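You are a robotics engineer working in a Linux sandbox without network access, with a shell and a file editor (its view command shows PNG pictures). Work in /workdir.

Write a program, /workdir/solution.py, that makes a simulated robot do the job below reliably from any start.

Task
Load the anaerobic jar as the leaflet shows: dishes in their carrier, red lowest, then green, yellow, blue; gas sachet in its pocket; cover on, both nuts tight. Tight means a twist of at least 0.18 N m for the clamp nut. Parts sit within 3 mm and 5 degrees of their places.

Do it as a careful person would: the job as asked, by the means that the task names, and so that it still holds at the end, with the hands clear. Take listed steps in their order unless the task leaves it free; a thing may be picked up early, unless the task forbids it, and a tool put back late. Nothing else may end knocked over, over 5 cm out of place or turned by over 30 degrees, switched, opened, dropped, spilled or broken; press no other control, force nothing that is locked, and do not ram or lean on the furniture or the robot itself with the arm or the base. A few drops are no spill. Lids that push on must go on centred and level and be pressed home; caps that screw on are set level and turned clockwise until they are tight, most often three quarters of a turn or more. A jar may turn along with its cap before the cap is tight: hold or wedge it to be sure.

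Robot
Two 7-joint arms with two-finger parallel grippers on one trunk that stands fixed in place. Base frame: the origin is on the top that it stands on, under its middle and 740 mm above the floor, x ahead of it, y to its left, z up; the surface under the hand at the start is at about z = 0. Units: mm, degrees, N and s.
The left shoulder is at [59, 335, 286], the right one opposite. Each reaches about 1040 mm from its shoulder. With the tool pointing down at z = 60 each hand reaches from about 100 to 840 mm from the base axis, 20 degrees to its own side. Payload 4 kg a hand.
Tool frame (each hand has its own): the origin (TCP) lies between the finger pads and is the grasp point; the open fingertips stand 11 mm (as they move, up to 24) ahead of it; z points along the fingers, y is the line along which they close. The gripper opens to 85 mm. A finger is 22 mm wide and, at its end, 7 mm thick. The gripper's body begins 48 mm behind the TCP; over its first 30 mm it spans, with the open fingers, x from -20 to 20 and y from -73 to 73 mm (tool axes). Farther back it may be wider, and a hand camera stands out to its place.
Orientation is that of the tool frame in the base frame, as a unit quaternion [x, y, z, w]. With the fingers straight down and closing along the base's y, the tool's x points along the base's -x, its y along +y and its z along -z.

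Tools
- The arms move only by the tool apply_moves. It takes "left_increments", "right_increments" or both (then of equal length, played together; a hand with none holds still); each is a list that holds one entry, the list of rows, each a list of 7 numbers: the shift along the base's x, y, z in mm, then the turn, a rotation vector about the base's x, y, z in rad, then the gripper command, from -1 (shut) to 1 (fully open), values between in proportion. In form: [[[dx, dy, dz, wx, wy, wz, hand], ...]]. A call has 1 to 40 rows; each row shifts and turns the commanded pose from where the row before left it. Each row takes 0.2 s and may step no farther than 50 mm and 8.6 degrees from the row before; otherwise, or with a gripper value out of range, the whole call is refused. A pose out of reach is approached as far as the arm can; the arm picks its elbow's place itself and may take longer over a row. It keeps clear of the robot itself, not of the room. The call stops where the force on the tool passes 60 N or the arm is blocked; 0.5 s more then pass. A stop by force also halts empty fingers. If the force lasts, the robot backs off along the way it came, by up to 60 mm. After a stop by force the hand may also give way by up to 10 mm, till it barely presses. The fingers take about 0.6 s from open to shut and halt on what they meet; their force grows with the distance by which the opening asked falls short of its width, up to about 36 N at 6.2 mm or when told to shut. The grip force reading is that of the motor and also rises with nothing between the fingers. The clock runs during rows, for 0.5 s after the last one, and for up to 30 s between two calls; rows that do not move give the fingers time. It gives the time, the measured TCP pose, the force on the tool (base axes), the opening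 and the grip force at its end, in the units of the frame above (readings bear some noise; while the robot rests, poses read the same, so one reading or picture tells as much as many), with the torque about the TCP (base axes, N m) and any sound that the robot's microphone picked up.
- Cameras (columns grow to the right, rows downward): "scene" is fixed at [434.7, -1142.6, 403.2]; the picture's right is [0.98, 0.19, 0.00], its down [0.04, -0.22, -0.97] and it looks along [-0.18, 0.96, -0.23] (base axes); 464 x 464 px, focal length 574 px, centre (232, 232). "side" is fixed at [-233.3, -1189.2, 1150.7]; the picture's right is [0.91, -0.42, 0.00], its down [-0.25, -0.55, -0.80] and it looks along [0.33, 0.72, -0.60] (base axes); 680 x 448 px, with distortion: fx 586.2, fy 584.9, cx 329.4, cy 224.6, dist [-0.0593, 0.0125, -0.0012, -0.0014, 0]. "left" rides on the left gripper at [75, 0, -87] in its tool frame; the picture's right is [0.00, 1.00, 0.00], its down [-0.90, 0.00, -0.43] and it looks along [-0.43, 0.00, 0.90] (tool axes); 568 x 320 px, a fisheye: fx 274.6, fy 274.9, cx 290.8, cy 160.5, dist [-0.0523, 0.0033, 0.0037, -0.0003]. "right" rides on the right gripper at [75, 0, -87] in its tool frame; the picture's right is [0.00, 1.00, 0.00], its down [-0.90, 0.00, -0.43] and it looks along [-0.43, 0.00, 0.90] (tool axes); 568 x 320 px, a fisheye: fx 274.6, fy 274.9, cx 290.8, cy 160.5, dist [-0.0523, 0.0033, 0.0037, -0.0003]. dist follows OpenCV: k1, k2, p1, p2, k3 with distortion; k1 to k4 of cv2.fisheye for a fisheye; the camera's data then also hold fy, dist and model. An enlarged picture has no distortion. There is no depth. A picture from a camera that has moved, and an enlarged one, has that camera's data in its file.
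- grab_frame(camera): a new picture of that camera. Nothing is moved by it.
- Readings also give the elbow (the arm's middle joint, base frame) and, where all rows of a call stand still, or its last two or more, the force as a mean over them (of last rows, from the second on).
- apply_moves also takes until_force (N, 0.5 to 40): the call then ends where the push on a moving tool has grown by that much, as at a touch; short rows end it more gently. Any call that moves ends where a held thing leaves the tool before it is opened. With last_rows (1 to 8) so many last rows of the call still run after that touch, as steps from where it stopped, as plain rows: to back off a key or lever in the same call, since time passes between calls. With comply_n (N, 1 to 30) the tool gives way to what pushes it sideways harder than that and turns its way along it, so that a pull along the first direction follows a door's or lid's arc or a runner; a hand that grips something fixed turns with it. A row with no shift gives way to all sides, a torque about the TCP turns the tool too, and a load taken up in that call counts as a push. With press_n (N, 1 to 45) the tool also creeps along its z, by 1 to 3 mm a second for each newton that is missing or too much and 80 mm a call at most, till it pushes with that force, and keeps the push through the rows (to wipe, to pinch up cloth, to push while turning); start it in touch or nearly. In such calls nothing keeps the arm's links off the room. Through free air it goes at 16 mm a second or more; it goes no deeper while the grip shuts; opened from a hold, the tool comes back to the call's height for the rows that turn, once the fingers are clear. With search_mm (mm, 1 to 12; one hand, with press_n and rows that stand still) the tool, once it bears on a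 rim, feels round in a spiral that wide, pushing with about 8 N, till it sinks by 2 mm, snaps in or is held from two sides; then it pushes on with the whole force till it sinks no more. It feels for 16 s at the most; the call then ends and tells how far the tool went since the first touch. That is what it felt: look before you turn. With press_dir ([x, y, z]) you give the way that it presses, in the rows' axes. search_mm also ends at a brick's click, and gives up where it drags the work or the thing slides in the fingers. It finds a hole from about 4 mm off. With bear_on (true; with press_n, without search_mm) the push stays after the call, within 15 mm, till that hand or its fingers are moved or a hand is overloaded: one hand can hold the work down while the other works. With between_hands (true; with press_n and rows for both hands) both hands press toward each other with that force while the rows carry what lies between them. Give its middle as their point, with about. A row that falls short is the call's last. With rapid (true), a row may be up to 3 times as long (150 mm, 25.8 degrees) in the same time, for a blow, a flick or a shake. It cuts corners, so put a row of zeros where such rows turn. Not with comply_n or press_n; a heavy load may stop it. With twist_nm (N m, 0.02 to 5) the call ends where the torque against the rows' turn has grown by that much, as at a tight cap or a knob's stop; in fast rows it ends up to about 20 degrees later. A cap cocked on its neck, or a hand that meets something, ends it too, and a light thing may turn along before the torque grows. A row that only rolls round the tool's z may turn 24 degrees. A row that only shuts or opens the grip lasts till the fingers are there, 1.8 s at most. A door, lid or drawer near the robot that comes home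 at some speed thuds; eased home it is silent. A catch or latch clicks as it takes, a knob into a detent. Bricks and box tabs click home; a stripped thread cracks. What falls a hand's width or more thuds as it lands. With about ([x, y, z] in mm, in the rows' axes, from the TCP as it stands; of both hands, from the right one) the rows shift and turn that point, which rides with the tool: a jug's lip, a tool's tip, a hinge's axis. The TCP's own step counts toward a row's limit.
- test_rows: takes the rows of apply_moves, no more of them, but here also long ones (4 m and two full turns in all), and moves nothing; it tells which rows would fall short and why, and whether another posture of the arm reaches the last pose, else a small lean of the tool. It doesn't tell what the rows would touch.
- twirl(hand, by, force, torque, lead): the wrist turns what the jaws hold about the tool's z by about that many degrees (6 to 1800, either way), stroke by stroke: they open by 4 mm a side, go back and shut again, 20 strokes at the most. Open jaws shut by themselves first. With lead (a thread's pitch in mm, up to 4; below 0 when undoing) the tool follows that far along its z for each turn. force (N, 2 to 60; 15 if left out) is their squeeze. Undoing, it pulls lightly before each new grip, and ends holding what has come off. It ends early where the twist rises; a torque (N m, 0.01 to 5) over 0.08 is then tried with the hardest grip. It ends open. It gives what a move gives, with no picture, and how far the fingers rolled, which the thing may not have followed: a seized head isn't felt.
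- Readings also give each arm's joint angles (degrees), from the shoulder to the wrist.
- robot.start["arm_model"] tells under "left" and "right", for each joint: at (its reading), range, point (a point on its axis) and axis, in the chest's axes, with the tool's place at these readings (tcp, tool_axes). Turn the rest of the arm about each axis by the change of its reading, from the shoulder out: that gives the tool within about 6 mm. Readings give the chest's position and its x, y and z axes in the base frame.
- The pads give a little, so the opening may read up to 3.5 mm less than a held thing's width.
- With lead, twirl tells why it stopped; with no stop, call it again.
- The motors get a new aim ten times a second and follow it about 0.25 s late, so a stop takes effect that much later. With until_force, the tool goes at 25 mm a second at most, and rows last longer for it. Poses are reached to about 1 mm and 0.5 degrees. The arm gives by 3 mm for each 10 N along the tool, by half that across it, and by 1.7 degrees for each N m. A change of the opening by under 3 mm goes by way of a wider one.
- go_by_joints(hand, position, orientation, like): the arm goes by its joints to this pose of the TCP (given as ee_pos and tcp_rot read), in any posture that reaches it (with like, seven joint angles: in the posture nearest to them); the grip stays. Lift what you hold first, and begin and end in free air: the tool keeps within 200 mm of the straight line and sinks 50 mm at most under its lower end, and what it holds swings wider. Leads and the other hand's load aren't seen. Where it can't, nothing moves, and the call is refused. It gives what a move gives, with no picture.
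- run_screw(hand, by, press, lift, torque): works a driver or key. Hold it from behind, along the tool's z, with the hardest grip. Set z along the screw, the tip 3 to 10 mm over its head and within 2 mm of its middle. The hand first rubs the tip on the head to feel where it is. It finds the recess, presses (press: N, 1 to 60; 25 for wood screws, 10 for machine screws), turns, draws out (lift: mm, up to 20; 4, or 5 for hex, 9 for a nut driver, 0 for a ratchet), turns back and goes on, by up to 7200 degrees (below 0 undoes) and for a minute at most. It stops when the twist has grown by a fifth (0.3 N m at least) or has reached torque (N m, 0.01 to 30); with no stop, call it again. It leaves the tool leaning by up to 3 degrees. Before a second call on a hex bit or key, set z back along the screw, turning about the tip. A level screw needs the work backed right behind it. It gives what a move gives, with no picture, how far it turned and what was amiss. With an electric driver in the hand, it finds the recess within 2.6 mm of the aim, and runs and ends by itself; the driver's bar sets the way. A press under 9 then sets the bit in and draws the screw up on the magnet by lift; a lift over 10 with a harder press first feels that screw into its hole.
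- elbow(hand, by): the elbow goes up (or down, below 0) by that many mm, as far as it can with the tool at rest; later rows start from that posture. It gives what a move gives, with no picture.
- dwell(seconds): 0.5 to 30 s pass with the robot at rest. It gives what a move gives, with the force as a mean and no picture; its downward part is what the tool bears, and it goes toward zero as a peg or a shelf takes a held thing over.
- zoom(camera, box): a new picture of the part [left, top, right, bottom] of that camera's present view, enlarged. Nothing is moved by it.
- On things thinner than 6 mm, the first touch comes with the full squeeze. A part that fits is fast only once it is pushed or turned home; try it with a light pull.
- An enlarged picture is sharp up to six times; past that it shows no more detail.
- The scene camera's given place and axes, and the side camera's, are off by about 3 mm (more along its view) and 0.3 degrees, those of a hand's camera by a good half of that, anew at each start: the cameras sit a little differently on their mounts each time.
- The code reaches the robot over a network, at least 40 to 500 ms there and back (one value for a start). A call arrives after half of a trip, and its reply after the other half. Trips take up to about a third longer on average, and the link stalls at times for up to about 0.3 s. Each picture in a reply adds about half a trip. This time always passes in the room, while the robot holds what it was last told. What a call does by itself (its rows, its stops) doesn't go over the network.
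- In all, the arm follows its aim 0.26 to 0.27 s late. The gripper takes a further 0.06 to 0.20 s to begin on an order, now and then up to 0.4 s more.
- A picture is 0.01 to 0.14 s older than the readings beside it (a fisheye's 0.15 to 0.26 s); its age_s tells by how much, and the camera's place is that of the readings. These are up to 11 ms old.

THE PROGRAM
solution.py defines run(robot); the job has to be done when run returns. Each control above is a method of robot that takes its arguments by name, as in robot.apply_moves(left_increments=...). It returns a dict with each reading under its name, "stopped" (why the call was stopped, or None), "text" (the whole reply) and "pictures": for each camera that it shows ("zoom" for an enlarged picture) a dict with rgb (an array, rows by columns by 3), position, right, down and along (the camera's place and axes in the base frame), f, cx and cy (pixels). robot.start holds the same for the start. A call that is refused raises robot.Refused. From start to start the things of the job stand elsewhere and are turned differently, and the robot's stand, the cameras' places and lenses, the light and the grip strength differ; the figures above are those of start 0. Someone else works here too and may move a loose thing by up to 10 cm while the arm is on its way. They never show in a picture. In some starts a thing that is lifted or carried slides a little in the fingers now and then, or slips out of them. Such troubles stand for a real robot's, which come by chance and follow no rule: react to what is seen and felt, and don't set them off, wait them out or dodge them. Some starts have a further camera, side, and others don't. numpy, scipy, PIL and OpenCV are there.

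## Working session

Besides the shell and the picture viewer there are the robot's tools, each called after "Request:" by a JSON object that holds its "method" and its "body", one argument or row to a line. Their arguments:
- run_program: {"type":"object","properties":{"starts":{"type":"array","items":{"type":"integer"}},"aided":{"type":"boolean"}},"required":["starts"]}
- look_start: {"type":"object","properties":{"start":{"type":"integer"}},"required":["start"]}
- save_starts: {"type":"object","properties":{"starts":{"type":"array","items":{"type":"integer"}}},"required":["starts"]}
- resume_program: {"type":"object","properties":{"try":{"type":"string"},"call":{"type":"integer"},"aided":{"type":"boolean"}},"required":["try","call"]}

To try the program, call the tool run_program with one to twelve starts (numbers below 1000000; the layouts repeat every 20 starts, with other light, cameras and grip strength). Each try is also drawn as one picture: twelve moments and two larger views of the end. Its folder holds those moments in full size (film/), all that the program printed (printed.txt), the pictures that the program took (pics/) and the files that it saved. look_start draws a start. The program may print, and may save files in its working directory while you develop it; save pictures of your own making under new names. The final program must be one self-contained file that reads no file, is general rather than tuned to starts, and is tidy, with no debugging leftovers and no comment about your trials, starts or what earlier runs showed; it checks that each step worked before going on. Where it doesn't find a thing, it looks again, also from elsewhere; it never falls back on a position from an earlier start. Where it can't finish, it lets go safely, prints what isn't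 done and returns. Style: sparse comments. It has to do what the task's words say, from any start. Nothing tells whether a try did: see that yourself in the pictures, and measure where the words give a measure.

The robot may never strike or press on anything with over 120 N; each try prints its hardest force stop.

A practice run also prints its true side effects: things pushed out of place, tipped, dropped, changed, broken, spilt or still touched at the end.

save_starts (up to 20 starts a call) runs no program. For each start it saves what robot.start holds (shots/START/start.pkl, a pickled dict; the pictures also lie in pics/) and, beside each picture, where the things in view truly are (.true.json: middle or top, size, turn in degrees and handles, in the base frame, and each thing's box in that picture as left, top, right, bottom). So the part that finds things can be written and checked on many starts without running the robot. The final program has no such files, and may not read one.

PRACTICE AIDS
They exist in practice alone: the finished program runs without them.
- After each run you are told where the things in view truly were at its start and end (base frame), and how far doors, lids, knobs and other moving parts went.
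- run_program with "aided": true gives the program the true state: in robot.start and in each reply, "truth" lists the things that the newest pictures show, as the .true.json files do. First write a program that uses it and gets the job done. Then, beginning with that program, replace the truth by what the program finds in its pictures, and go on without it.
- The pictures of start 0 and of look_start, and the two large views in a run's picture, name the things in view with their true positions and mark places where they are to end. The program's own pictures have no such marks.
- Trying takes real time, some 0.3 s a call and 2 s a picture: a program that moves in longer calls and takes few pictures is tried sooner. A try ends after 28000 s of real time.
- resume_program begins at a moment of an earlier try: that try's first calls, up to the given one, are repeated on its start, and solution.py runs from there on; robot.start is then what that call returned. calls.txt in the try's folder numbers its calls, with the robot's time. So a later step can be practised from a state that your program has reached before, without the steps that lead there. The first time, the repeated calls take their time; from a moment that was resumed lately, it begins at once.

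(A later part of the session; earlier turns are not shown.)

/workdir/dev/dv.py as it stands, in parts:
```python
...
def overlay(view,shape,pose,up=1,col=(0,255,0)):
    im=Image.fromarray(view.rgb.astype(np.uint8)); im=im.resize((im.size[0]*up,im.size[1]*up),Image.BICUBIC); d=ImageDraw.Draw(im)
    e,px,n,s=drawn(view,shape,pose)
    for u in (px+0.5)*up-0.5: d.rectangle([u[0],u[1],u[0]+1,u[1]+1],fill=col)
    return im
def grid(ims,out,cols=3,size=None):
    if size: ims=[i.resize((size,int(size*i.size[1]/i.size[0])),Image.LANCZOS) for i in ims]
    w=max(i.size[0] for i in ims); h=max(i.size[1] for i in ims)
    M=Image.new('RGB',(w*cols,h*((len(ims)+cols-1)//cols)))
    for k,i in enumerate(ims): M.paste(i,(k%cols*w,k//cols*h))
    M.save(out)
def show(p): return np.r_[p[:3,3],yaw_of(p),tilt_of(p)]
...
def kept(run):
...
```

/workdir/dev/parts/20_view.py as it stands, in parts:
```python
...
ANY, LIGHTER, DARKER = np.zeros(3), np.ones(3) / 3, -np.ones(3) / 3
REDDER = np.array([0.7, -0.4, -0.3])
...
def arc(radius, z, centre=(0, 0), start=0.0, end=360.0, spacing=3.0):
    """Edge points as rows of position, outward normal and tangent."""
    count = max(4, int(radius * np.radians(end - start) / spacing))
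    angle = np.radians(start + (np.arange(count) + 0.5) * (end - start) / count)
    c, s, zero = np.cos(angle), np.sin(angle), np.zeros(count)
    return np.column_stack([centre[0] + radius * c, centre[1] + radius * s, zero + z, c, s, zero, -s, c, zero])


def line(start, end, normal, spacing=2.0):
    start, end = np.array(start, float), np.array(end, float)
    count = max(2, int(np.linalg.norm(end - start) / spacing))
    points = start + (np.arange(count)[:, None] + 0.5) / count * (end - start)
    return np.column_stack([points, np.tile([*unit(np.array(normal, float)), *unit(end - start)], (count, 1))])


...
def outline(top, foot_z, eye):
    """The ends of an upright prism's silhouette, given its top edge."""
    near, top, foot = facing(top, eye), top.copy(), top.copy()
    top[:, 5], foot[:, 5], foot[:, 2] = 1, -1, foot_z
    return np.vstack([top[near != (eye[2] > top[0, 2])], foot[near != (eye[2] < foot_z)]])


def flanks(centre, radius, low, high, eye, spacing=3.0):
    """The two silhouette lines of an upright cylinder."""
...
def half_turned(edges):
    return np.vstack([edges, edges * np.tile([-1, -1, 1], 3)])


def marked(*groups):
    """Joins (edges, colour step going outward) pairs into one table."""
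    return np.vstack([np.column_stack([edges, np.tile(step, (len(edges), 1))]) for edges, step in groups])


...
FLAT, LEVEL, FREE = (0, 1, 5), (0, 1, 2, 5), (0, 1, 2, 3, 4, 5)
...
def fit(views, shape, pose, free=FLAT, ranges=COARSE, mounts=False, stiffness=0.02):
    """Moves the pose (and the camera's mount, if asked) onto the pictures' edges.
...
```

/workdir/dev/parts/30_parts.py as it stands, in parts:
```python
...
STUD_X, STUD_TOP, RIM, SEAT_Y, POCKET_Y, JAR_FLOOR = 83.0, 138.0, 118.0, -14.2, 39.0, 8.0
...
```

View /workdir/pics/m.png

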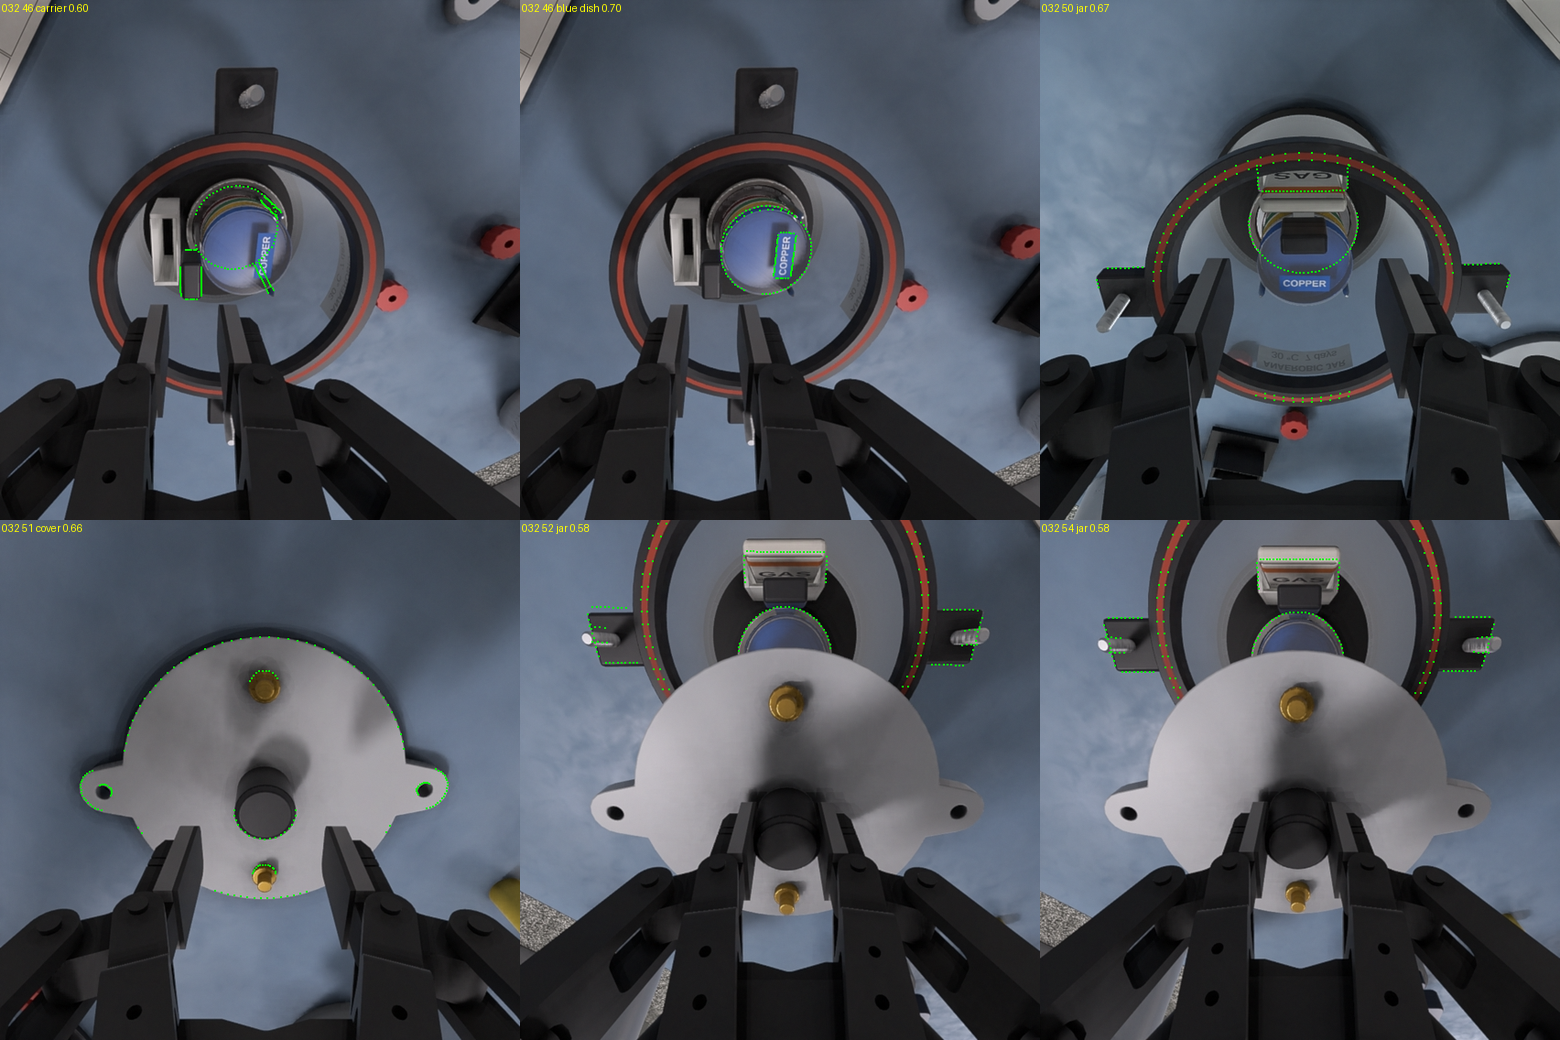

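```bash
cd /workdir/dev; cat > k2.py <<'E'
from dv import *
def rim_edges(eye):
    studs = np.vstack([flanks(np.array([x, 0.0]), 3.0, 122, STUD_TOP - 1.5, eye) for x in (STUD_X, -STUD_X)])
    lug = np.vstack([line((74, 12, 115.5), (92, 12, 115.5), (0, 1, 0)), line((74, -12, 115.5), (92, -12, 115.5), (0, -1, 0)),
                     line((94, -10, 115.5), (94, 10, 115.5), (1, 0, 0))])
    return marked((arc(64.9, RIM, spacing=5), REDDER), (arc(67.8, RIM, spacing=5), -REDDER),
                  (outline(half_turned(lug), 110, eye), LIGHTER), (studs, ANY))
for r in ('032_start94','032_start66','031_start62','020_start45','021_start46','021_start47','022_start49','022_start57'):
    K=kept(r); print(r,K[-1]['mount'])
    i0=next(i for i,k in enumerate(K) if k['name']=='carrier' and k['holder']=='jar'); i1=next((i for i,k in enumerate(K) if k['name']=='cover' and k['holder']=='jar'),len(K)+1)
    for k in K[i0-3:i1-1]:
        if k['name']=='jar':
            a,sa=fit([k['view']],rim_edges,k['prior']); b,sb=fit([k['view']],rim_edges,k['prior'],LEVEL); c,sc=fit([k['view']],rim_edges,k['prior'],FREE)
            print('  ',k['index'],show(k['pose'])[[0,1,3]],round(k['share'],2),'|',show(a)[[0,1,3]],round(sa,2),'|',show(b)[:4],round(sb,2),'|',show(c),round(sc,2))
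E
python3 k2.py
```

```text
032_start94 [-0.93  2.66  2.44  0.16 -0.01  0.05]
   44 [424.69 133.96 -89.19] 0.99 | [424.68 133.97 -89.17] 0.99 | [424.66 133.98   0.18 -89.15] 0.98 | [424.19 133.35   0.3  -89.12   0.45] 0.98
   46 [424.36 134.37 -89.15] 0.79 | [424.37 134.38 -89.15] 0.93 | [424.37 134.38  -0.04 -89.15] 0.95 | [424.27 134.33  -0.06 -89.15   0.06] 0.94
   48 [424.49 134.23 -89.13] 0.83 | [424.48 134.24 -89.13] 0.94 | [424.48 134.23   0.09 -89.13] 0.92 | [424.62 134.4    0.07 -89.15   0.13] 0.92
   50 [424.19 134.28 -89.15] 0.67 | [424.2  134.27 -89.16] 1.0 | [424.17 134.29  -0.08 -89.16] 1.0 | [424.22 134.54  -0.09 -89.25   0.14] 1.0
   52 [425.51 134.08 -89.99] 0.58 | [424.7  134.09 -89.16] 0.83 | [424.72 134.02   0.28 -89.16] 0.82 | [425.29 134.43   0.22 -89.17   0.4 ] 0.82
   54 [425.22 134.69 -90.12] 0.58 | [425.22 134.69 -90.11] 0.78 | [425.11 134.63   0.34 -90.02] 0.85 | [425.47 134.83   0.28 -90.05   0.21] 0.86
032_start66 [ 1.34 -0.73 -2.1   0.31  0.06  0.01]
   48 [436.15 204.04 -50.63] 0.88 | [436.12 203.99 -50.61] 0.96 | [436.08 204.03   0.57 -50.58] 0.96 | [436.73 203.34   0.66 -50.54   0.54] 0.96
   50 [435.71 203.99 -50.58] 0.8 | [435.66 203.98 -50.55] 0.93 | [435.65 203.98  -0.03 -50.54] 0.94 | [436.09 203.65   0.1  -50.46   0.27] 0.94
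   51 [435.72 203.92 -50.61] 0.85 | [435.71 203.94 -50.62] 0.95 | [435.69 203.94  -0.09 -50.62] 0.96 | [436.46 203.44   0.18 -50.61   0.44] 0.98
   53 [436.2  204.03 -50.81] 0.88 | [436.16 204.01 -50.8 ] 0.93 | [436.15 204.     0.26 -50.77] 0.94 | [436.25 203.97   0.26 -50.76   0.06] 0.94
   55 [435.78 203.9  -50.85] 0.69 | [435.79 203.91 -50.82] 1.0 | [435.77 203.88  -0.15 -50.76] 1.0 | [435.86 204.16  -0.08 -50.84   0.14] 1.0
   57 [436.01 203.94 -50.15] 0.53 | [436.07 203.82 -50.14] 0.63 | [435.86 203.87   0.68 -50.22] 0.82 | [436.74 203.5    0.56 -50.22   0.6 ] 0.82
   58 [436.62 204.01 -49.55] 0.62 | [436.43 204.02 -54.82] 0.8 | [435.8  204.35   0.72 -50.85] 1.0 | [440.98 201.65   1.04 -50.81   3.7 ] 1.0
031_start62 [-1.09  0.44 -5.48  0.14  0.03  0.02]
   47 [381.19 -76.58 176.07] 0.98 | [381.18 -76.55 176.07] 0.96 | [381.19 -76.55   0.04 176.09] 0.95 | [381.2  -76.85   0.03 176.08   0.17] 0.95
   49 [380.97 -76.38 175.9 ] 0.8 | [380.95 -76.37 175.9 ] 0.93 | [380.96 -76.38   0.04 175.89] 0.91 | [380.8  -76.45   0.01 175.91   0.09] 0.92
   51 [381.15 -76.92 175.89] 0.78 | [381.13 -76.85 175.97] 0.87 | [381.15 -76.83   0.18 175.99] 0.87 | [380.96 -77.25   0.22 176.03   0.26] 0.87
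   53 [381.38 -76.05 175.93] 0.62 | [381.39 -76.06 175.93] 0.92 | [381.35 -75.97  -0.21 175.93] 0.97 | [381.28 -76.63  -0.1  175.95   0.29] 1.0
   55 [381.44 -75.93 176.12] 0.66 | [381.4  -75.94 176.12] 0.81 | [381.38 -76.16   0.43 176.03] 0.87 | [381.17 -76.03   0.44 176.04   0.17] 0.91
020_start45 [-0.17  1.81  3.28  0.13  0.03  0.02]
   44 [349.11  12.81 -84.51] 0.98 | [349.1   12.79 -84.52] 1.0 | [349.09  12.8   -0.03 -84.53] 1.0 | [349.04  11.85  -0.12 -84.53   0.49] 1.0
   46 [348.7   12.39 -84.55] 0.75 | [348.7   12.38 -84.56] 0.94 | [348.69  12.38  -0.12 -84.55] 0.94 | [348.57  12.61  -0.1  -84.58   0.14] 0.94
   51 [348.95  12.63 -84.56] 0.9 | [348.94  12.62 -84.57] 0.96 | [349.    12.63   0.24 -84.56] 0.96 | [349.16  12.76   0.26 -84.59   0.11] 0.97
   53 [348.95  12.88 -84.64] 0.85 | [348.95  12.87 -84.64] 0.98 | [348.97  12.88  -0.11 -84.65] 0.98 | [348.74  13.17  -0.03 -84.6    0.18] 0.98
   55 [348.86  12.74 -84.63] 0.78 | [348.87  12.75 -84.63] 0.96 | [348.86  12.75   0.1  -84.62] 0.95 | [348.45  12.91   0.11 -84.57   0.24] 0.95
   57 [349.84  12.78 -85.24] 0.63 | [348.92  12.59 -84.6 ] 0.86 | [348.91  12.64   0.32 -84.6 ] 0.84 | [349.3   12.89   0.25 -84.58   0.25] 0.87
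021_start46 [-0.47  0.41  0.25  0.19  0.12  0.07]
   48 [436.23 203.46 -50.69] 0.99 | [436.18 203.45 -50.67] 0.98 | [436.17 203.45   0.13 -50.67] 0.99 | [436.51 202.65   0.3  -50.62   0.5 ] 0.98
   50 [435.76 203.46 -50.92] 0.82 | [435.73 203.45 -50.61] 0.94 | [435.74 203.46   0.01 -50.62] 0.94 | [435.98 203.13   0.09 -50.56   0.22] 0.93
   62 [436.06 203.29 -50.71] 0.87 | [436.04 203.28 -50.71] 0.93 | [436.04 203.29   0.04 -50.7 ] 0.93 | [435.96 203.     0.03 -50.7    0.17] 0.93
   64 [435.92 203.15 -50.72] 0.71 | [435.93 203.16 -50.71] 1.0 | [435.92 203.18   0.03 -50.71] 1.0 | [436.   203.29   0.04 -50.73   0.07] 1.0
021_start47 [-0.05  1.22  1.1   0.3   0.    0.  ]
   56 [359.61  49.82 -89.99] 0.99 | [359.61  49.85 -89.99] 0.98 | [359.58  49.86   0.16 -89.97] 0.98 | [359.71  49.38   0.24 -89.94   0.28] 0.98
   58 [359.7   50.32 -89.92] 0.82 | [359.68  50.33 -89.88] 0.96 | [359.76  50.32   0.17 -89.94] 0.96 | [359.98  50.03   0.23 -89.82   0.2 ] 0.93
   60 [360.46  49.71 -90.05] 0.85 | [360.36  49.71 -90.  ] 0.95 | [360.22  49.71   0.65 -89.98] 0.96 | [360.49  49.72   0.57 -90.     0.14] 0.96
   62 [359.84  50.14 -89.93] 0.71 | [359.83  50.14 -89.91] 0.94 | [359.84  50.12  -0.43 -90.01] 1.0 | [360.27  49.86  -0.23 -89.89   0.27] 1.0
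   64 [359.82  49.94 -89.94] 0.63 | [359.83  49.94 -89.95] 0.79 | [359.72  49.92   0.21 -90.03] 0.89 | [360.11  49.64   0.16 -89.98   0.27] 0.88
022_start49 [-0.09  0.25 -1.12  0.16 -0.09 -0.03]
   56 [459.89  84.88 -94.94] 0.96 | [459.86  84.88 -94.96] 0.99 | [459.83  84.89   0.23 -94.98] 0.99 | [459.86  84.8    0.18 -94.98   0.05] 0.99
   58 [459.56  84.7  -95.06] 0.83 | [459.59  84.7  -95.01] 0.97 | [459.58  84.72  -0.26 -94.98] 0.96 | [459.8   85.14  -0.15 -95.12   0.25] 0.96
   60 [459.54  84.71 -94.98] 0.98 | [459.51  84.71 -94.96] 0.99 | [459.49  84.74   0.23 -94.95] 0.99 | [459.86  84.92   0.05 -94.93   0.23] 0.99
022_start57 [1.48 1.12 1.3  0.2  0.09 0.02]
   58 [ 449.65  -83.08 -172.78] 0.98 | [ 449.58  -83.09 -172.78] 0.97 | [ 449.56  -83.01    0.48 -172.75] 0.98 | [ 449.68  -82.14    0.53 -172.81    0.49] 0.95
   60 [ 449.02  -83.   -172.91] 0.78 | [ 449.01  -83.01 -172.92] 0.92 | [ 449.01  -82.96   -0.23 -172.91] 0.92 | [ 449.39  -82.77   -0.18 -172.94    0.21] 0.91
   62 [ 449.46  -82.9  -172.54] 0.91 | [ 449.47  -82.94 -172.57] 0.93 | [ 449.47  -82.97    0.23 -172.62] 0.93 | [ 449.37  -82.54    0.25 -172.64    0.24] 0.93
   64 [ 449.63  -83.47 -172.68] 0.77 | [ 449.65  -83.48 -172.67] 0.89 | [ 449.65  -83.47    0.25 -172.64] 0.88 | [ 449.52  -83.33    0.26 -172.66    0.11] 0.89
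   66 [ 449.43  -83.19 -172.56] 0.7 | [ 449.37  -83.21 -172.56] 0.86 | [ 449.43  -83.21    0.25 -172.55] 0.85 | [ 448.88  -82.45    0.17 -172.58    0.55] 0.87
```

```bash
cd /workdir/dev; python3 - <<'E'
exec(open('k2.py').read().split("for r in")[0])
ims=[]
for r,idx in (('032_start66',(57,58)),('032_start94',(52,)),('031_start62',(55,)),('021_start47',(64,)),('020_start45',(57,))):
    for k in kept(r):
        if k['index'] in idx and k['name']=='jar':
            b,sb=fit([k['view']],rim_edges,k['prior'],LEVEL); im=overlay(k['view'],rim_edges,b); im.thumbnail((520,520)); ims.append(im); print(r,k['index'],show(k['tool']),k['view'].rgb.shape,k['view'].focal)
grid(ims,'../pics/m.png',3)
E
grep -n -A22 "aim cover" ../runs/032_start66/log.txt | cut -c1-190
```

```text
032_start66 57 [ 376.8   157.3   183.   -141.36  179.77] (568, 568, 3) [313.3 313.3]
032_start66 58 [366.3  231.   184.1  159.49 179.68] (568, 568, 3) [394.7 394.7]
032_start94 52 [ 348.5   132.4   182.1  -179.54  179.74] (568, 568, 3) [303.6 303.6]
031_start62 55 [ 377.6  -149.5   181.    -93.97  179.64] (568, 568, 3) [315.9 315.9]
021_start47 64 [ 285.1    50.4   184.3  -179.89  179.54] (568, 568, 3) [313.3 313.3]
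020_start45 57 [ 273.7     5.    182.3  -174.04  179.84] (568, 568, 3) [299.7 299.7]
227:[404 781s] aim cover [0.0, 0.0, 118.0, -0.0, 0.0] [3.0, 2.74]
228-[407 790s] left at [376.8, 157.3, 183.0, -141.36, 0.23] elbow off [-10.0, -20.0, 3.0] y 254.4 roll 67
229-[408 790s] match jar pic 57 [436.01, 203.94, 0.0, -50.15, 0.0] share 0.53 [0.53, 0.53, 0.26, 0.24] 0 was [435.78, 203.9, 0.0, -50.85, 0.0]
230-[410 794s] left at [366.3, 231.0, 184.1, 159.49, 0.32] elbow off [1.0, -3.0, 1.0] y 301.2 roll -3
231-[411 794s] match jar pic 58 [436.62, 204.01, 0.0, -49.55, 0.0] share 0.62 [0.62, 0.61, 0.29, 0.27] 0 was [435.78, 203.9, 0.0, -50.85, 0.0]
232-[413 799s] left at [436.2, 203.8, 189.3, -140.27, 0.47] elbow off [-11.0, -30.0, 3.0] y 255.7 roll 59
233-[414 799s] in hand cover pic 59 moved [0.05, -0.31, -1.43] [0.09, 0.15, 0.14] share 0.86
234-[416 802s]   lower 28.0 off [-0.01, 1.58, 28.33] [0.18, 0.01, -0.28] [-1.4, -0.7, -1.8] 28.1
235-[421 809s]   lower 22.5 off [0.29, 0.08, 22.43] [0.11, -0.14, -0.28] [0.3, -0.1, -2.3] 28.1
236-[422 811s]   lower 14.0 off [-0.21, -0.92, 13.63] [-0.39, -0.44, 0.55] [-2.3, -0.2, -2.3] 28.1
237-[423 813s]   lower 4 off [0.69, -0.12, 4.23] [0.25, 0.15, -0.07] [-1.8, -1.1, -2.1] 28.1
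238-[424 815s]    STOP apply_moves stopped in row 6 (left hand): the force on the tool changed by as much as was asked; the commanded pose now li
239-[424 815s]   lower -6 off [0.49, -0.12, 2.33] [0.1, 0.22, -0.07] [-0.9, 0.6, -3.1] 28.1
240-[424 815s] left cover 2.33
241-[428 820s] match jar pic 60 [437.08, 203.54, 0.0, -49.25, 0.0] share 0.77 [0.77, 0.77, 0.76, 0.29] 0 was [436.62, 204.01, 0.0, -49.55, 0.0]
242-[428 820s] match cover pic 60 [437.11, 203.54, 118.0, -49.26, 0.0] share 0.77 [0.74, 0.77, 0.72, 0.74] 0 was [437.08, 203.54, 118.0, -49.25, 0.0]
243-[428 820s] seated cover [0.02, 0.02, 0.0, -0.0, 0.0]
244-[428 820s] plan first nut 0.89 ('left', 0)
245-[431 831s] left at [175.9, -30.8, 74.3, 105.37, 0.11] elbow off [32.0, 9.0, -3.0] y 139.6 roll -2
246-[432 831s] match first nut pic 61 [175.81, -30.22, 0.0, 0.93, 0.0] share 0.97 [0.97, 0.97, 0.97, 0.22] 0 was [175.38, -29.19, 0.0, 0.63, 0.0]
247-[435 837s] grip at [176.2, -29.3, 29.5, 105.85, 0.16] err [0.39, 0.92, -0.6] [-0.16, -0.02, 0.09]
248-[436 839s] closed 26.2 [0.4, 0.5, 0.6] 37.2 [176.1, -29.1, 29.4, 105.85, 0.32]
249-[437 841s] aim first nut [83.0, 0.0, 127.0, 90.0, 0.0] [2.74, 2.74]
```

View /workdir/pics/m.png

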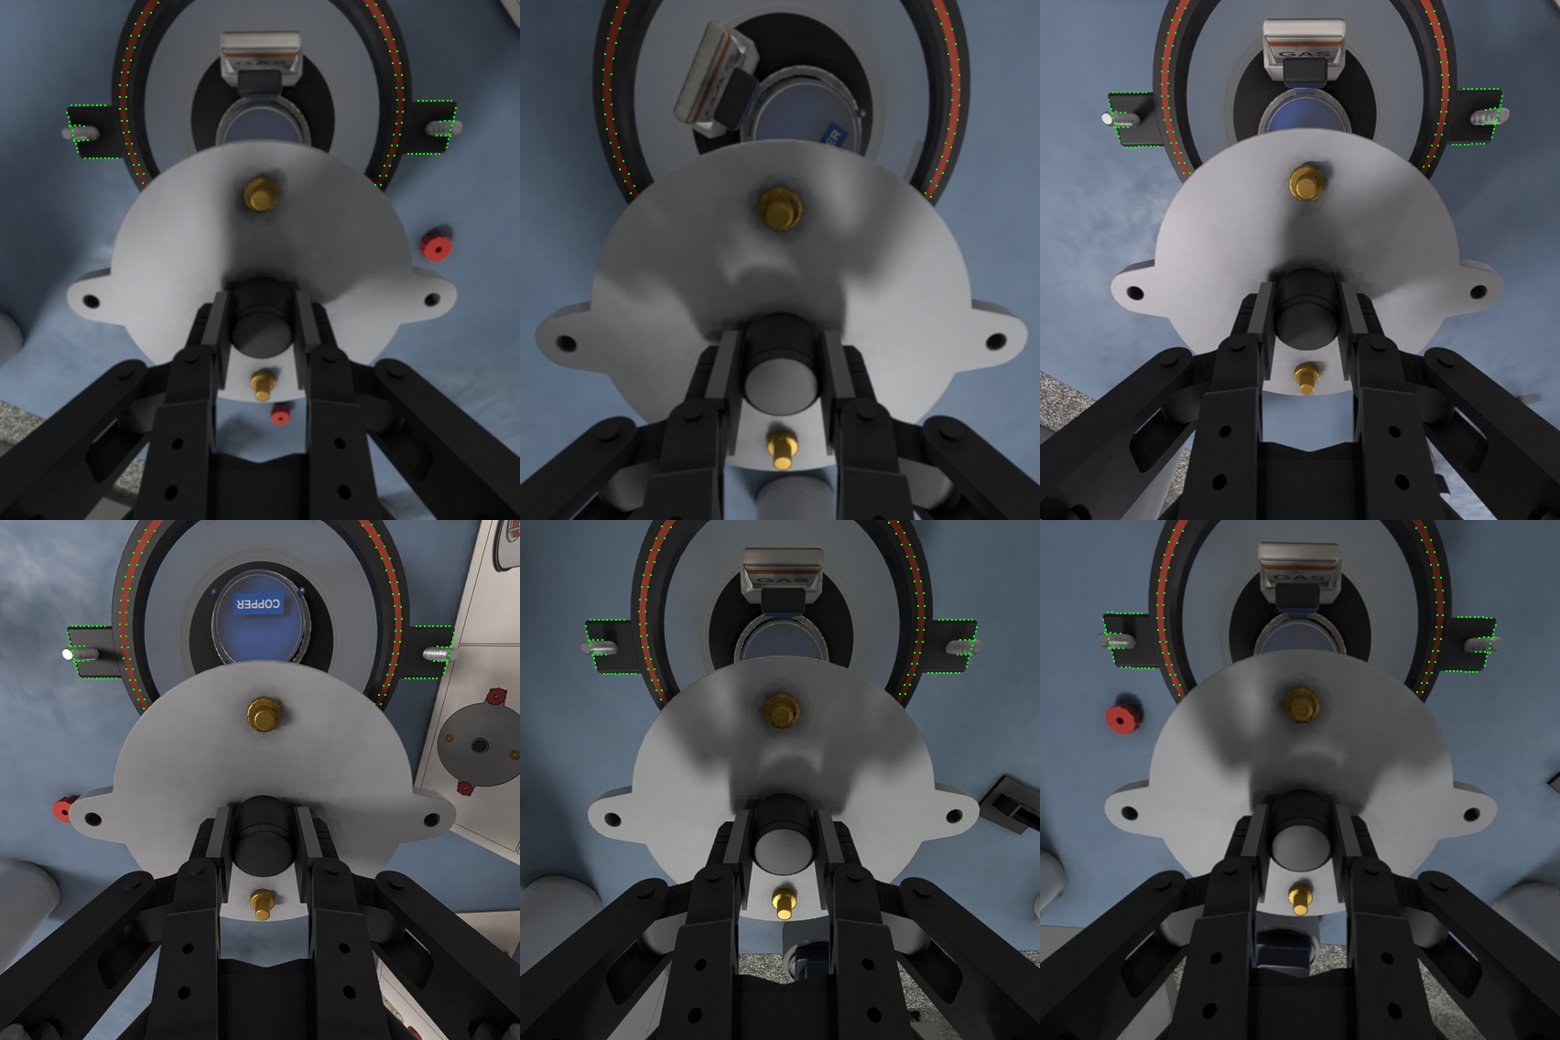

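```bash
cd /workdir/dev; ls; wc -l parts/*.py; cat parts/10_base.py parts/20_view.py
```

```text
base0.py
build_dev.sh
build_final.py
caps.py
chain.py
collect.py
collect2.py
devrun.py
drop_test.py
dv.py
ed.py
f1.py
flip_test.py
g1.py
g2.py
g3.py
g4.py
g5.py
geo.py
jm.sh
k1.py
k2.py
m0.pkl
mktruth.py
mock.py
mont.py
nut_test.py
nut_test2.py
p1.py
parts
s1.py
skip_dishes.py
slip_test.py
t1.py
t10.py
t11.py
t12.py
t13.py
t14.py
t15.py
t16.py
t2.py
t3.py
t4.py
t5.py
t6.py
t7.py
t8.py
t9.py
tab.py
tip_test.py
truth.json
two_test.py
   94 parts/10_base.py
  257 parts/20_view.py
  246 parts/30_parts.py
  213 parts/40_arm.py
   87 parts/45_survey.py
  237 parts/50_plan.py
  303 parts/60_hands.py
  478 parts/70_job.py
 1915 total
"""Loads the anaerobic jar: dishes into the carrier, carrier and sachet into the jar, cover, nuts.

Units are mm, degrees and N. Poses are 4 x 4 matrices; a part's origin is the middle of its foot.
"""
import contextlib
import copy
import functools
import itertools

import cv2
import numpy as np
from scipy import ndimage
from scipy.spatial import cKDTree
from scipy.spatial.transform import Rotation


class Trouble(Exception):
    """A step did not work and may be tried again."""


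class Cramped(Trouble):
    """No pose of the hands is left for a step."""


def place(x=0.0, y=0.0, z=0.0, yaw=0.0):
    c, s = np.cos(np.radians(yaw)), np.sin(np.radians(yaw))
    return np.array([[c, -s, 0, x], [s, c, 0, y], [0, 0, 1, z], [0, 0, 0, 1.0]])


def turn(vector):
    pose = np.eye(4)
    pose[:3, :3] = Rotation.from_rotvec(vector, degrees=True).as_matrix()
    return pose


def tool(x, y, z, yaw, pitch=0.0):
    """Fingers down, camera looking along yaw; a positive pitch swings the fingers to the camera's side."""
    return place(x, y, z, yaw) @ turn([0, 180 + pitch, 0])


def raised(pose, by):
    return place(z=by) @ pose


def at_height(pose, z):
    return raised(pose, z - pose[2, 3])


def carry(pose, points):
    return np.asarray(points, float) @ pose[:3, :3].T + pose[:3, 3]


def inverse(pose):
    return np.linalg.inv(pose)


def yaw_of(pose):
    return np.degrees(np.arctan2(-pose[0, 1], pose[1, 1]))


def tilt_of(pose):  #dev
    return np.degrees(np.arccos(np.clip(pose[2, 2], -1, 1)))  #dev


def is_steep(pose):
    """Whether a pose of the tool leans by more than 30 degrees."""
    return pose[2, 2] > -np.cos(np.radians(30))


def wrap(angle, period=360.0):
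    return (angle + period / 2) % period - period / 2


def turn_between(a, b):
    return Rotation.from_matrix(b[:3, :3] @ a[:3, :3].T).as_rotvec(degrees=True)


def apart(a, b):
    return float(np.linalg.norm(a[:2, 3] - b[:2, 3]))


def unit(v):
    return v / (np.linalg.norm(v, axis=-1, keepdims=True) + 1e-12)


def ramp(value, low, high):
    return np.clip((value - low) / (high - low), 0.0, 1.0)


def note(*words):  #dev
    link = getattr(note, "link", None)  #dev
    text = " ".join(str(np.round(np.r_[w[:3, 3], yaw_of(w), min(tilt_of(w), 180 - tilt_of(w))], 2).tolist()) if getattr(w, "shape", 0) == (4, 4)  #dev
                    else str(np.round(w, 2).tolist()) if isinstance(w, (np.ndarray, float)) else str(w) for w in words)  #dev
    print(f"[{getattr(link, 'count', 0)} {link.state['time']:.0f}s]" if link else "", text)  #dev
# ---------------------------------------------------------------- pictures and edge fitting

CAMERA_AT = np.array([75.0, 0.0, -87.0])
ANY, LIGHTER, DARKER = np.zeros(3), np.ones(3) / 3, -np.ones(3) / 3
REDDER = np.array([0.7, -0.4, -0.3])


def tip_ahead(opening):
    """How far the fingertips stand ahead of the TCP."""
    return np.sqrt(57.5 ** 2 - (opening / 2 - 5.7) ** 2) - 33.0


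def hand_boxes(opening):
    """The hand as boxes (low corner, high corner) in the tool frame, the fingers' six first."""
    half, tip = opening / 2, tip_ahead(opening)
    finger = [((-11, half, tip - 38), (11, half + 7, tip)),
              ((-11, half + 7, tip - 42), (11, half + 14, tip - 8)),
              ((-20, min(half, 15), -85), (20, half + 31, tip - 38))]
    mirrored = [((low[0], -high[1], low[2]), (high[0], -low[1], high[2])) for low, high in finger]
    return [*finger, *mirrored,
            ((-20, -70, -90), (20, 70, -62)), ((66, -17, -114), (102, 17, -78)), ((38, -10, -126), (70, 10, -100)),
            ((-54, -18, -118), (-22, 18, -79)), ((-38, -38, -140), (38, 38, -97)), ((30, -46, -163), (80, 46, -138)),
            ((-45, -45, -350), (45, 45, -140))]


def box_points(low, high, spacing):
    axes = [np.linspace(a, b, int(np.ceil((b - a) / spacing)) + 1) for a, b in zip(low, high)]
    return np.stack(np.meshgrid(*axes, indexing="ij"), -1).reshape(-1, 3)


def shift(change):
    """The small motion (x, y, z, and a rotation vector) as a pose."""
    pose = turn(change[3:])
    pose[:3, 3] = change[:3]
    return pose


class View:
    """A picture from a hand's camera; mount is that camera's offset from its given place."""

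    def __init__(self, picture, mount, tool_pose, opening):
        self.rgb = np.asarray(picture["rgb"], np.float32)
        self.mount, self.tool = mount, tool_pose
        self.given = place(*picture["position"])
        self.given[:3, :3] = np.column_stack([picture[k] for k in ("right", "down", "along")])
        self.focal = np.array([picture["f"], picture.get("fy", picture["f"])])
        self.centre = np.array([picture["cx"], picture["cy"]])
        self.fisheye = np.array(picture["dist"]) if picture.get("model") == "fisheye" else None
        self.clear = np.ones(self.rgb.shape[:2], np.uint8)
        if self.fisheye is not None:
            self.clear[:] = 0
            cv2.circle(self.clear, (self.rgb.shape[1] // 2, self.rgb.shape[0] // 2), self.rgb.shape[1] // 2 - 8, 1, -1)
        for low, high in hand_boxes(opening)[:6]:
            self.hide(carry(tool_pose, box_points(np.subtract(low, 1.5), np.add(high, 1.5), 12)))

    @property
    def camera(self):
        return self.given @ shift(self.mount)

    def hide(self, points):
        pixels = np.clip(self.project(points), -5000, 5000).astype(np.int32)
        cv2.fillConvexPoly(self.clear, cv2.convexHull(pixels), 0)

    def project(self, points, mount=None):
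        camera = self.camera if mount is None else self.given @ shift(mount)
        local = (points - camera[:3, 3]) @ camera[:3, :3]
        if self.fisheye is None:
            scale = 1 / np.maximum(local[..., 2], 1.0)
        else:
            off = np.hypot(local[..., 0], local[..., 1]) + 1e-9
            angle = np.arctan2(off, local[..., 2])
            scale = angle * np.polyval([*self.fisheye[::-1], 1], np.minimum(angle, 1.5) ** 2) / off
        return self.centre + self.focal * local[..., :2] * scale[..., None]

    def sample(self, pixels, image=None):
        image = self.rgb if image is None else image
        flat = pixels.reshape(-1, 2).astype(np.float32)
        padded = np.zeros((-(-len(flat) // 1024) * 1024, 2), np.float32)
        padded[:len(flat)] = flat
        values = cv2.remap(image, padded.reshape(-1, 1024, 2), None, cv2.INTER_LINEAR)
        return values.reshape(len(padded), -1)[:len(flat)].reshape(pixels.shape[:-1] + image.shape[2:])

    def sees(self, pixels):
        return self.sample(pixels, self.clear) > 0

    def is_speckled(self, points):
        """Whether the picture is grainy there, like a floor, so that any edge would seem to be found."""
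        grey = np.log(self.rgb.mean(-1) + 8)
        grain = np.abs(cv2.GaussianBlur(grey, (0, 0), 1) - cv2.GaussianBlur(grey, (0, 0), 4))
        return np.median(self.sample(self.project(points), grain)) > 0.035


def arc(radius, z, centre=(0, 0), start=0.0, end=360.0, spacing=3.0):
    """Edge points as rows of position, outward normal and tangent."""
    count = max(4, int(radius * np.radians(end - start) / spacing))
    angle = np.radians(start + (np.arange(count) + 0.5) * (end - start) / count)
    c, s, zero = np.cos(angle), np.sin(angle), np.zeros(count)
    return np.column_stack([centre[0] + radius * c, centre[1] + radius * s, zero + z, c, s, zero, -s, c, zero])


def line(start, end, normal, spacing=2.0):
    start, end = np.array(start, float), np.array(end, float)
    count = max(2, int(np.linalg.norm(end - start) / spacing))
    points = start + (np.arange(count)[:, None] + 0.5) / count * (end - start)
    return np.column_stack([points, np.tile([*unit(np.array(normal, float)), *unit(end - start)], (count, 1))])


def rectangle(x0, x1, y0, y1, z, inset=1.0, spacing=2.0):
    return np.vstack([line((x0 + inset, y0, z), (x1 - inset, y0, z), (0, -1, 0), spacing),
                      line((x0 + inset, y1, z), (x1 - inset, y1, z), (0, 1, 0), spacing),
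                      line((x0, y0 + inset, z), (x0, y1 - inset, z), (-1, 0, 0), spacing),
                      line((x1, y0 + inset, z), (x1, y1 - inset, z), (1, 0, 0), spacing)])


def facing(edges, eye):
    return np.sum((eye - edges[:, :3]) * edges[:, 3:6], axis=1) > 0


def far_side(edges, eye):
    return edges[~facing(edges, eye)]


def near_side(edges, eye):
    return edges[facing(edges, eye)]


def outline(top, foot_z, eye):
    """The ends of an upright prism's silhouette, given its top edge."""
    near, top, foot = facing(top, eye), top.copy(), top.copy()
    top[:, 5], foot[:, 5], foot[:, 2] = 1, -1, foot_z
    return np.vstack([top[near != (eye[2] > top[0, 2])], foot[near != (eye[2] < foot_z)]])


def flanks(centre, radius, low, high, eye, spacing=3.0):
    """The two silhouette lines of an upright cylinder."""
    way = eye[:2] - centre
    half = np.arccos(min(1.0, radius / (np.linalg.norm(way) + 1e-9)))
    lines = []
    for angle in np.arctan2(way[1], way[0]) + np.array([half, -half]):
        normal = np.array([np.cos(angle), np.sin(angle)])
        foot = centre + radius * normal
        lines.append(line((*foot, low), (*foot, high), (*normal, 0), spacing))
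    return np.vstack(lines)


def half_turned(edges):
    return np.vstack([edges, edges * np.tile([-1, -1, 1], 3)])


def marked(*groups):
    """Joins (edges, colour step going outward) pairs into one table."""
    return np.vstack([np.column_stack([edges, np.tile(step, (len(edges), 1))]) for edges, step in groups])


def drawn(view, shape, pose):
    """The shape's edges that the view can show: table, pixels, pixel normals and pixels per mm."""
    edges = shape(carry(inverse(pose), view.camera[:3, 3]))
    pixels, outer, ahead = (view.project(carry(pose, edges[:, :3] + step))
                            for step in (0, 0.2 * edges[:, 3:6], 0.2 * edges[:, 6:9]))
    normals = unit((ahead - pixels)[:, ::-1] * [1, -1])
    normals *= np.sign(np.sum(normals * (outer - pixels), axis=1))[:, None]
    scale = view.focal[0] / np.linalg.norm(carry(pose, edges[:, :3]) - view.camera[:3, 3], axis=1)
    keep = view.sees(pixels + 3 * normals) & view.sees(pixels - 3 * normals)
    return edges[keep], pixels[keep], normals[keep], scale[keep]


def contrast(inner, outer, expected):
    """The colour step across an edge against the local brightness, counted only the expected way."""
    step = (outer - inner) / ((inner + outer).mean(-1, keepdims=True) / 2 + 25)
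    return np.where(expected.any(-1), np.sum(step * expected, -1), np.linalg.norm(step, axis=-1) / np.sqrt(3))


def trace(view, shape, pose, within):
    """Looks across each edge, within so many mm, for where the picture has it."""
    edges, pixels, normals, scale = drawn(view, shape, pose)
    if len(edges) < 8:
        raise Trouble("too little of the part is in view")
    span = np.maximum(within * scale, 2.0)
    along = np.linspace(-1, 1, 41)
    probes = pixels[:, None] + (span[:, None] * along)[..., None] * normals[:, None]
    gap = np.maximum(1.0, span / 16)[:, None, None] * normals[:, None]
    image = cv2.GaussianBlur(view.rgb, (0, 0), 0.8)
    inner, outer = view.sample(probes - gap, image), view.sample(probes + gap, image)
    level = (inner + outer).mean((1, 2), keepdims=True) / 2 + 25
    step, expected = (outer - inner) / level, edges[:, None, 9:]
    response = np.where(expected.any(-1), np.sum(step * expected, -1), np.linalg.norm(step, axis=-1) / np.sqrt(3))
    peaks = response * (response >= ndimage.maximum_filter1d(response, 3, axis=1))
    best = 1 + np.argmax((np.sqrt(np.maximum(peaks, 0)) * (1 - 0.6 * along ** 2))[:, 1:-1], axis=1)
    before, here, after = (response[np.arange(len(best)), best + k] for k in (-1, 0, 1))
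    fine = np.clip((before - after) / (2 * np.minimum(before - 2 * here + after, -1e-9)), -0.5, 0.5)
    found = pixels + ((along[best] + fine / 20) * span)[:, None] * normals
    return edges[:, :3], found, normals / scale[:, None], ramp(here, 0.012, 0.06) * (here >= np.maximum(before, after))


FLAT, LEVEL, FREE = (0, 1, 5), (0, 1, 2, 5), (0, 1, 2, 3, 4, 5)
COARSE, FINE = (3.0, 1.5, 0.8, 0.6), (0.8, 0.5, 0.4)


def fit(views, shape, pose, free=FLAT, ranges=COARSE, mounts=False, stiffness=0.02):
    """Moves the pose (and the camera's mount, if asked) onto the pictures' edges.

    Returns the pose and the share of the shape's edges that were found in their place.
    """
    free = list(free)
    for within in ranges:
        traces = [trace(view, shape, pose, within) for view in views]

        def moved(values):
            change = np.zeros(6)
            change[free] = values[:len(free)]
            return pose @ shift(change)

        def misses(values):
            mount, trial = values[len(free):] if mounts else None, moved(values)
            return np.concatenate([np.sum((view.project(carry(trial, points), mount) - found) * normals, axis=1)
                                   for view, (points, found, normals, _) in zip(views, traces)])

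        strength = np.concatenate([entry[3] for entry in traces])
        values = np.r_[np.zeros(len(free)), views[0].mount if mounts else []]
        prior = np.r_[np.full(len(free), stiffness), [0.3, 0.3, 0.3, 3, 3, 3] if mounts else []]
        slopes = np.column_stack([(misses(values + 0.01 * step) - misses(values)) / 0.01 for step in np.eye(len(values))])
        for width in within * np.array([1.0, 0.5, 0.3, 0.25, 0.25]):
            miss = misses(values)
            weighted = slopes.T * (strength / (1 + (miss / width) ** 2) ** 2)
            values = values - np.linalg.solve(weighted @ slopes + np.diag(prior ** 2), weighted @ miss + prior ** 2 * values)
        share = float(np.mean(strength * (np.abs(misses(values)) < 0.45)))
        pose = moved(values)
        if mounts:
            views[0].mount[:] = values[len(free):]
    return pose, share


def search(view, shape, pose, radius, yaws, step):
    """The best few places for the shape within a radius of the pose, the best first."""
    offsets = box_points((-radius, -radius, 0), (radius, radius, 0), step)
    offsets = offsets[np.linalg.norm(offsets, axis=1) <= radius + 0.1]
    per_mm = view.focal[0] / np.linalg.norm(pose[:3, 3] - view.camera[:3, 3])
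    image = cv2.GaussianBlur(view.rgb, (0, 0), max(0.7, 0.3 * step * per_mm))
    found = []
    for yaw in yaws:
        trial = pose @ place(yaw=yaw)
        edges, _, normals, scale = drawn(view, shape, trial)
        if len(edges) < 8:
            continue
        some = slice(None, None, len(edges) // 160 + 1)
        edges, gap = edges[some], (normals * np.maximum(0.6 * step * scale, 1.0)[:, None])[some]
        pixels = view.project(carry(trial, edges[:, :3]) + offsets[:, None])
        response = contrast(view.sample(pixels - gap, image), view.sample(pixels + gap, image), edges[:, 9:])
        scores = np.mean(np.tanh(response / 0.12) * view.sees(pixels - gap) * view.sees(pixels + gap), axis=1)
        found += [(scores[k], place(*offsets[k]) @ trial) for k in np.argsort(-scores)[:12]]
    best = []
    for _, trial in sorted(found, key=lambda entry: -entry[0]):
        if all(apart(trial, other) > 1.6 * step or abs(wrap(yaw_of(trial) - yaw_of(other))) > 12 for other in best):
            best.append(trial)
    return best[:3]
```

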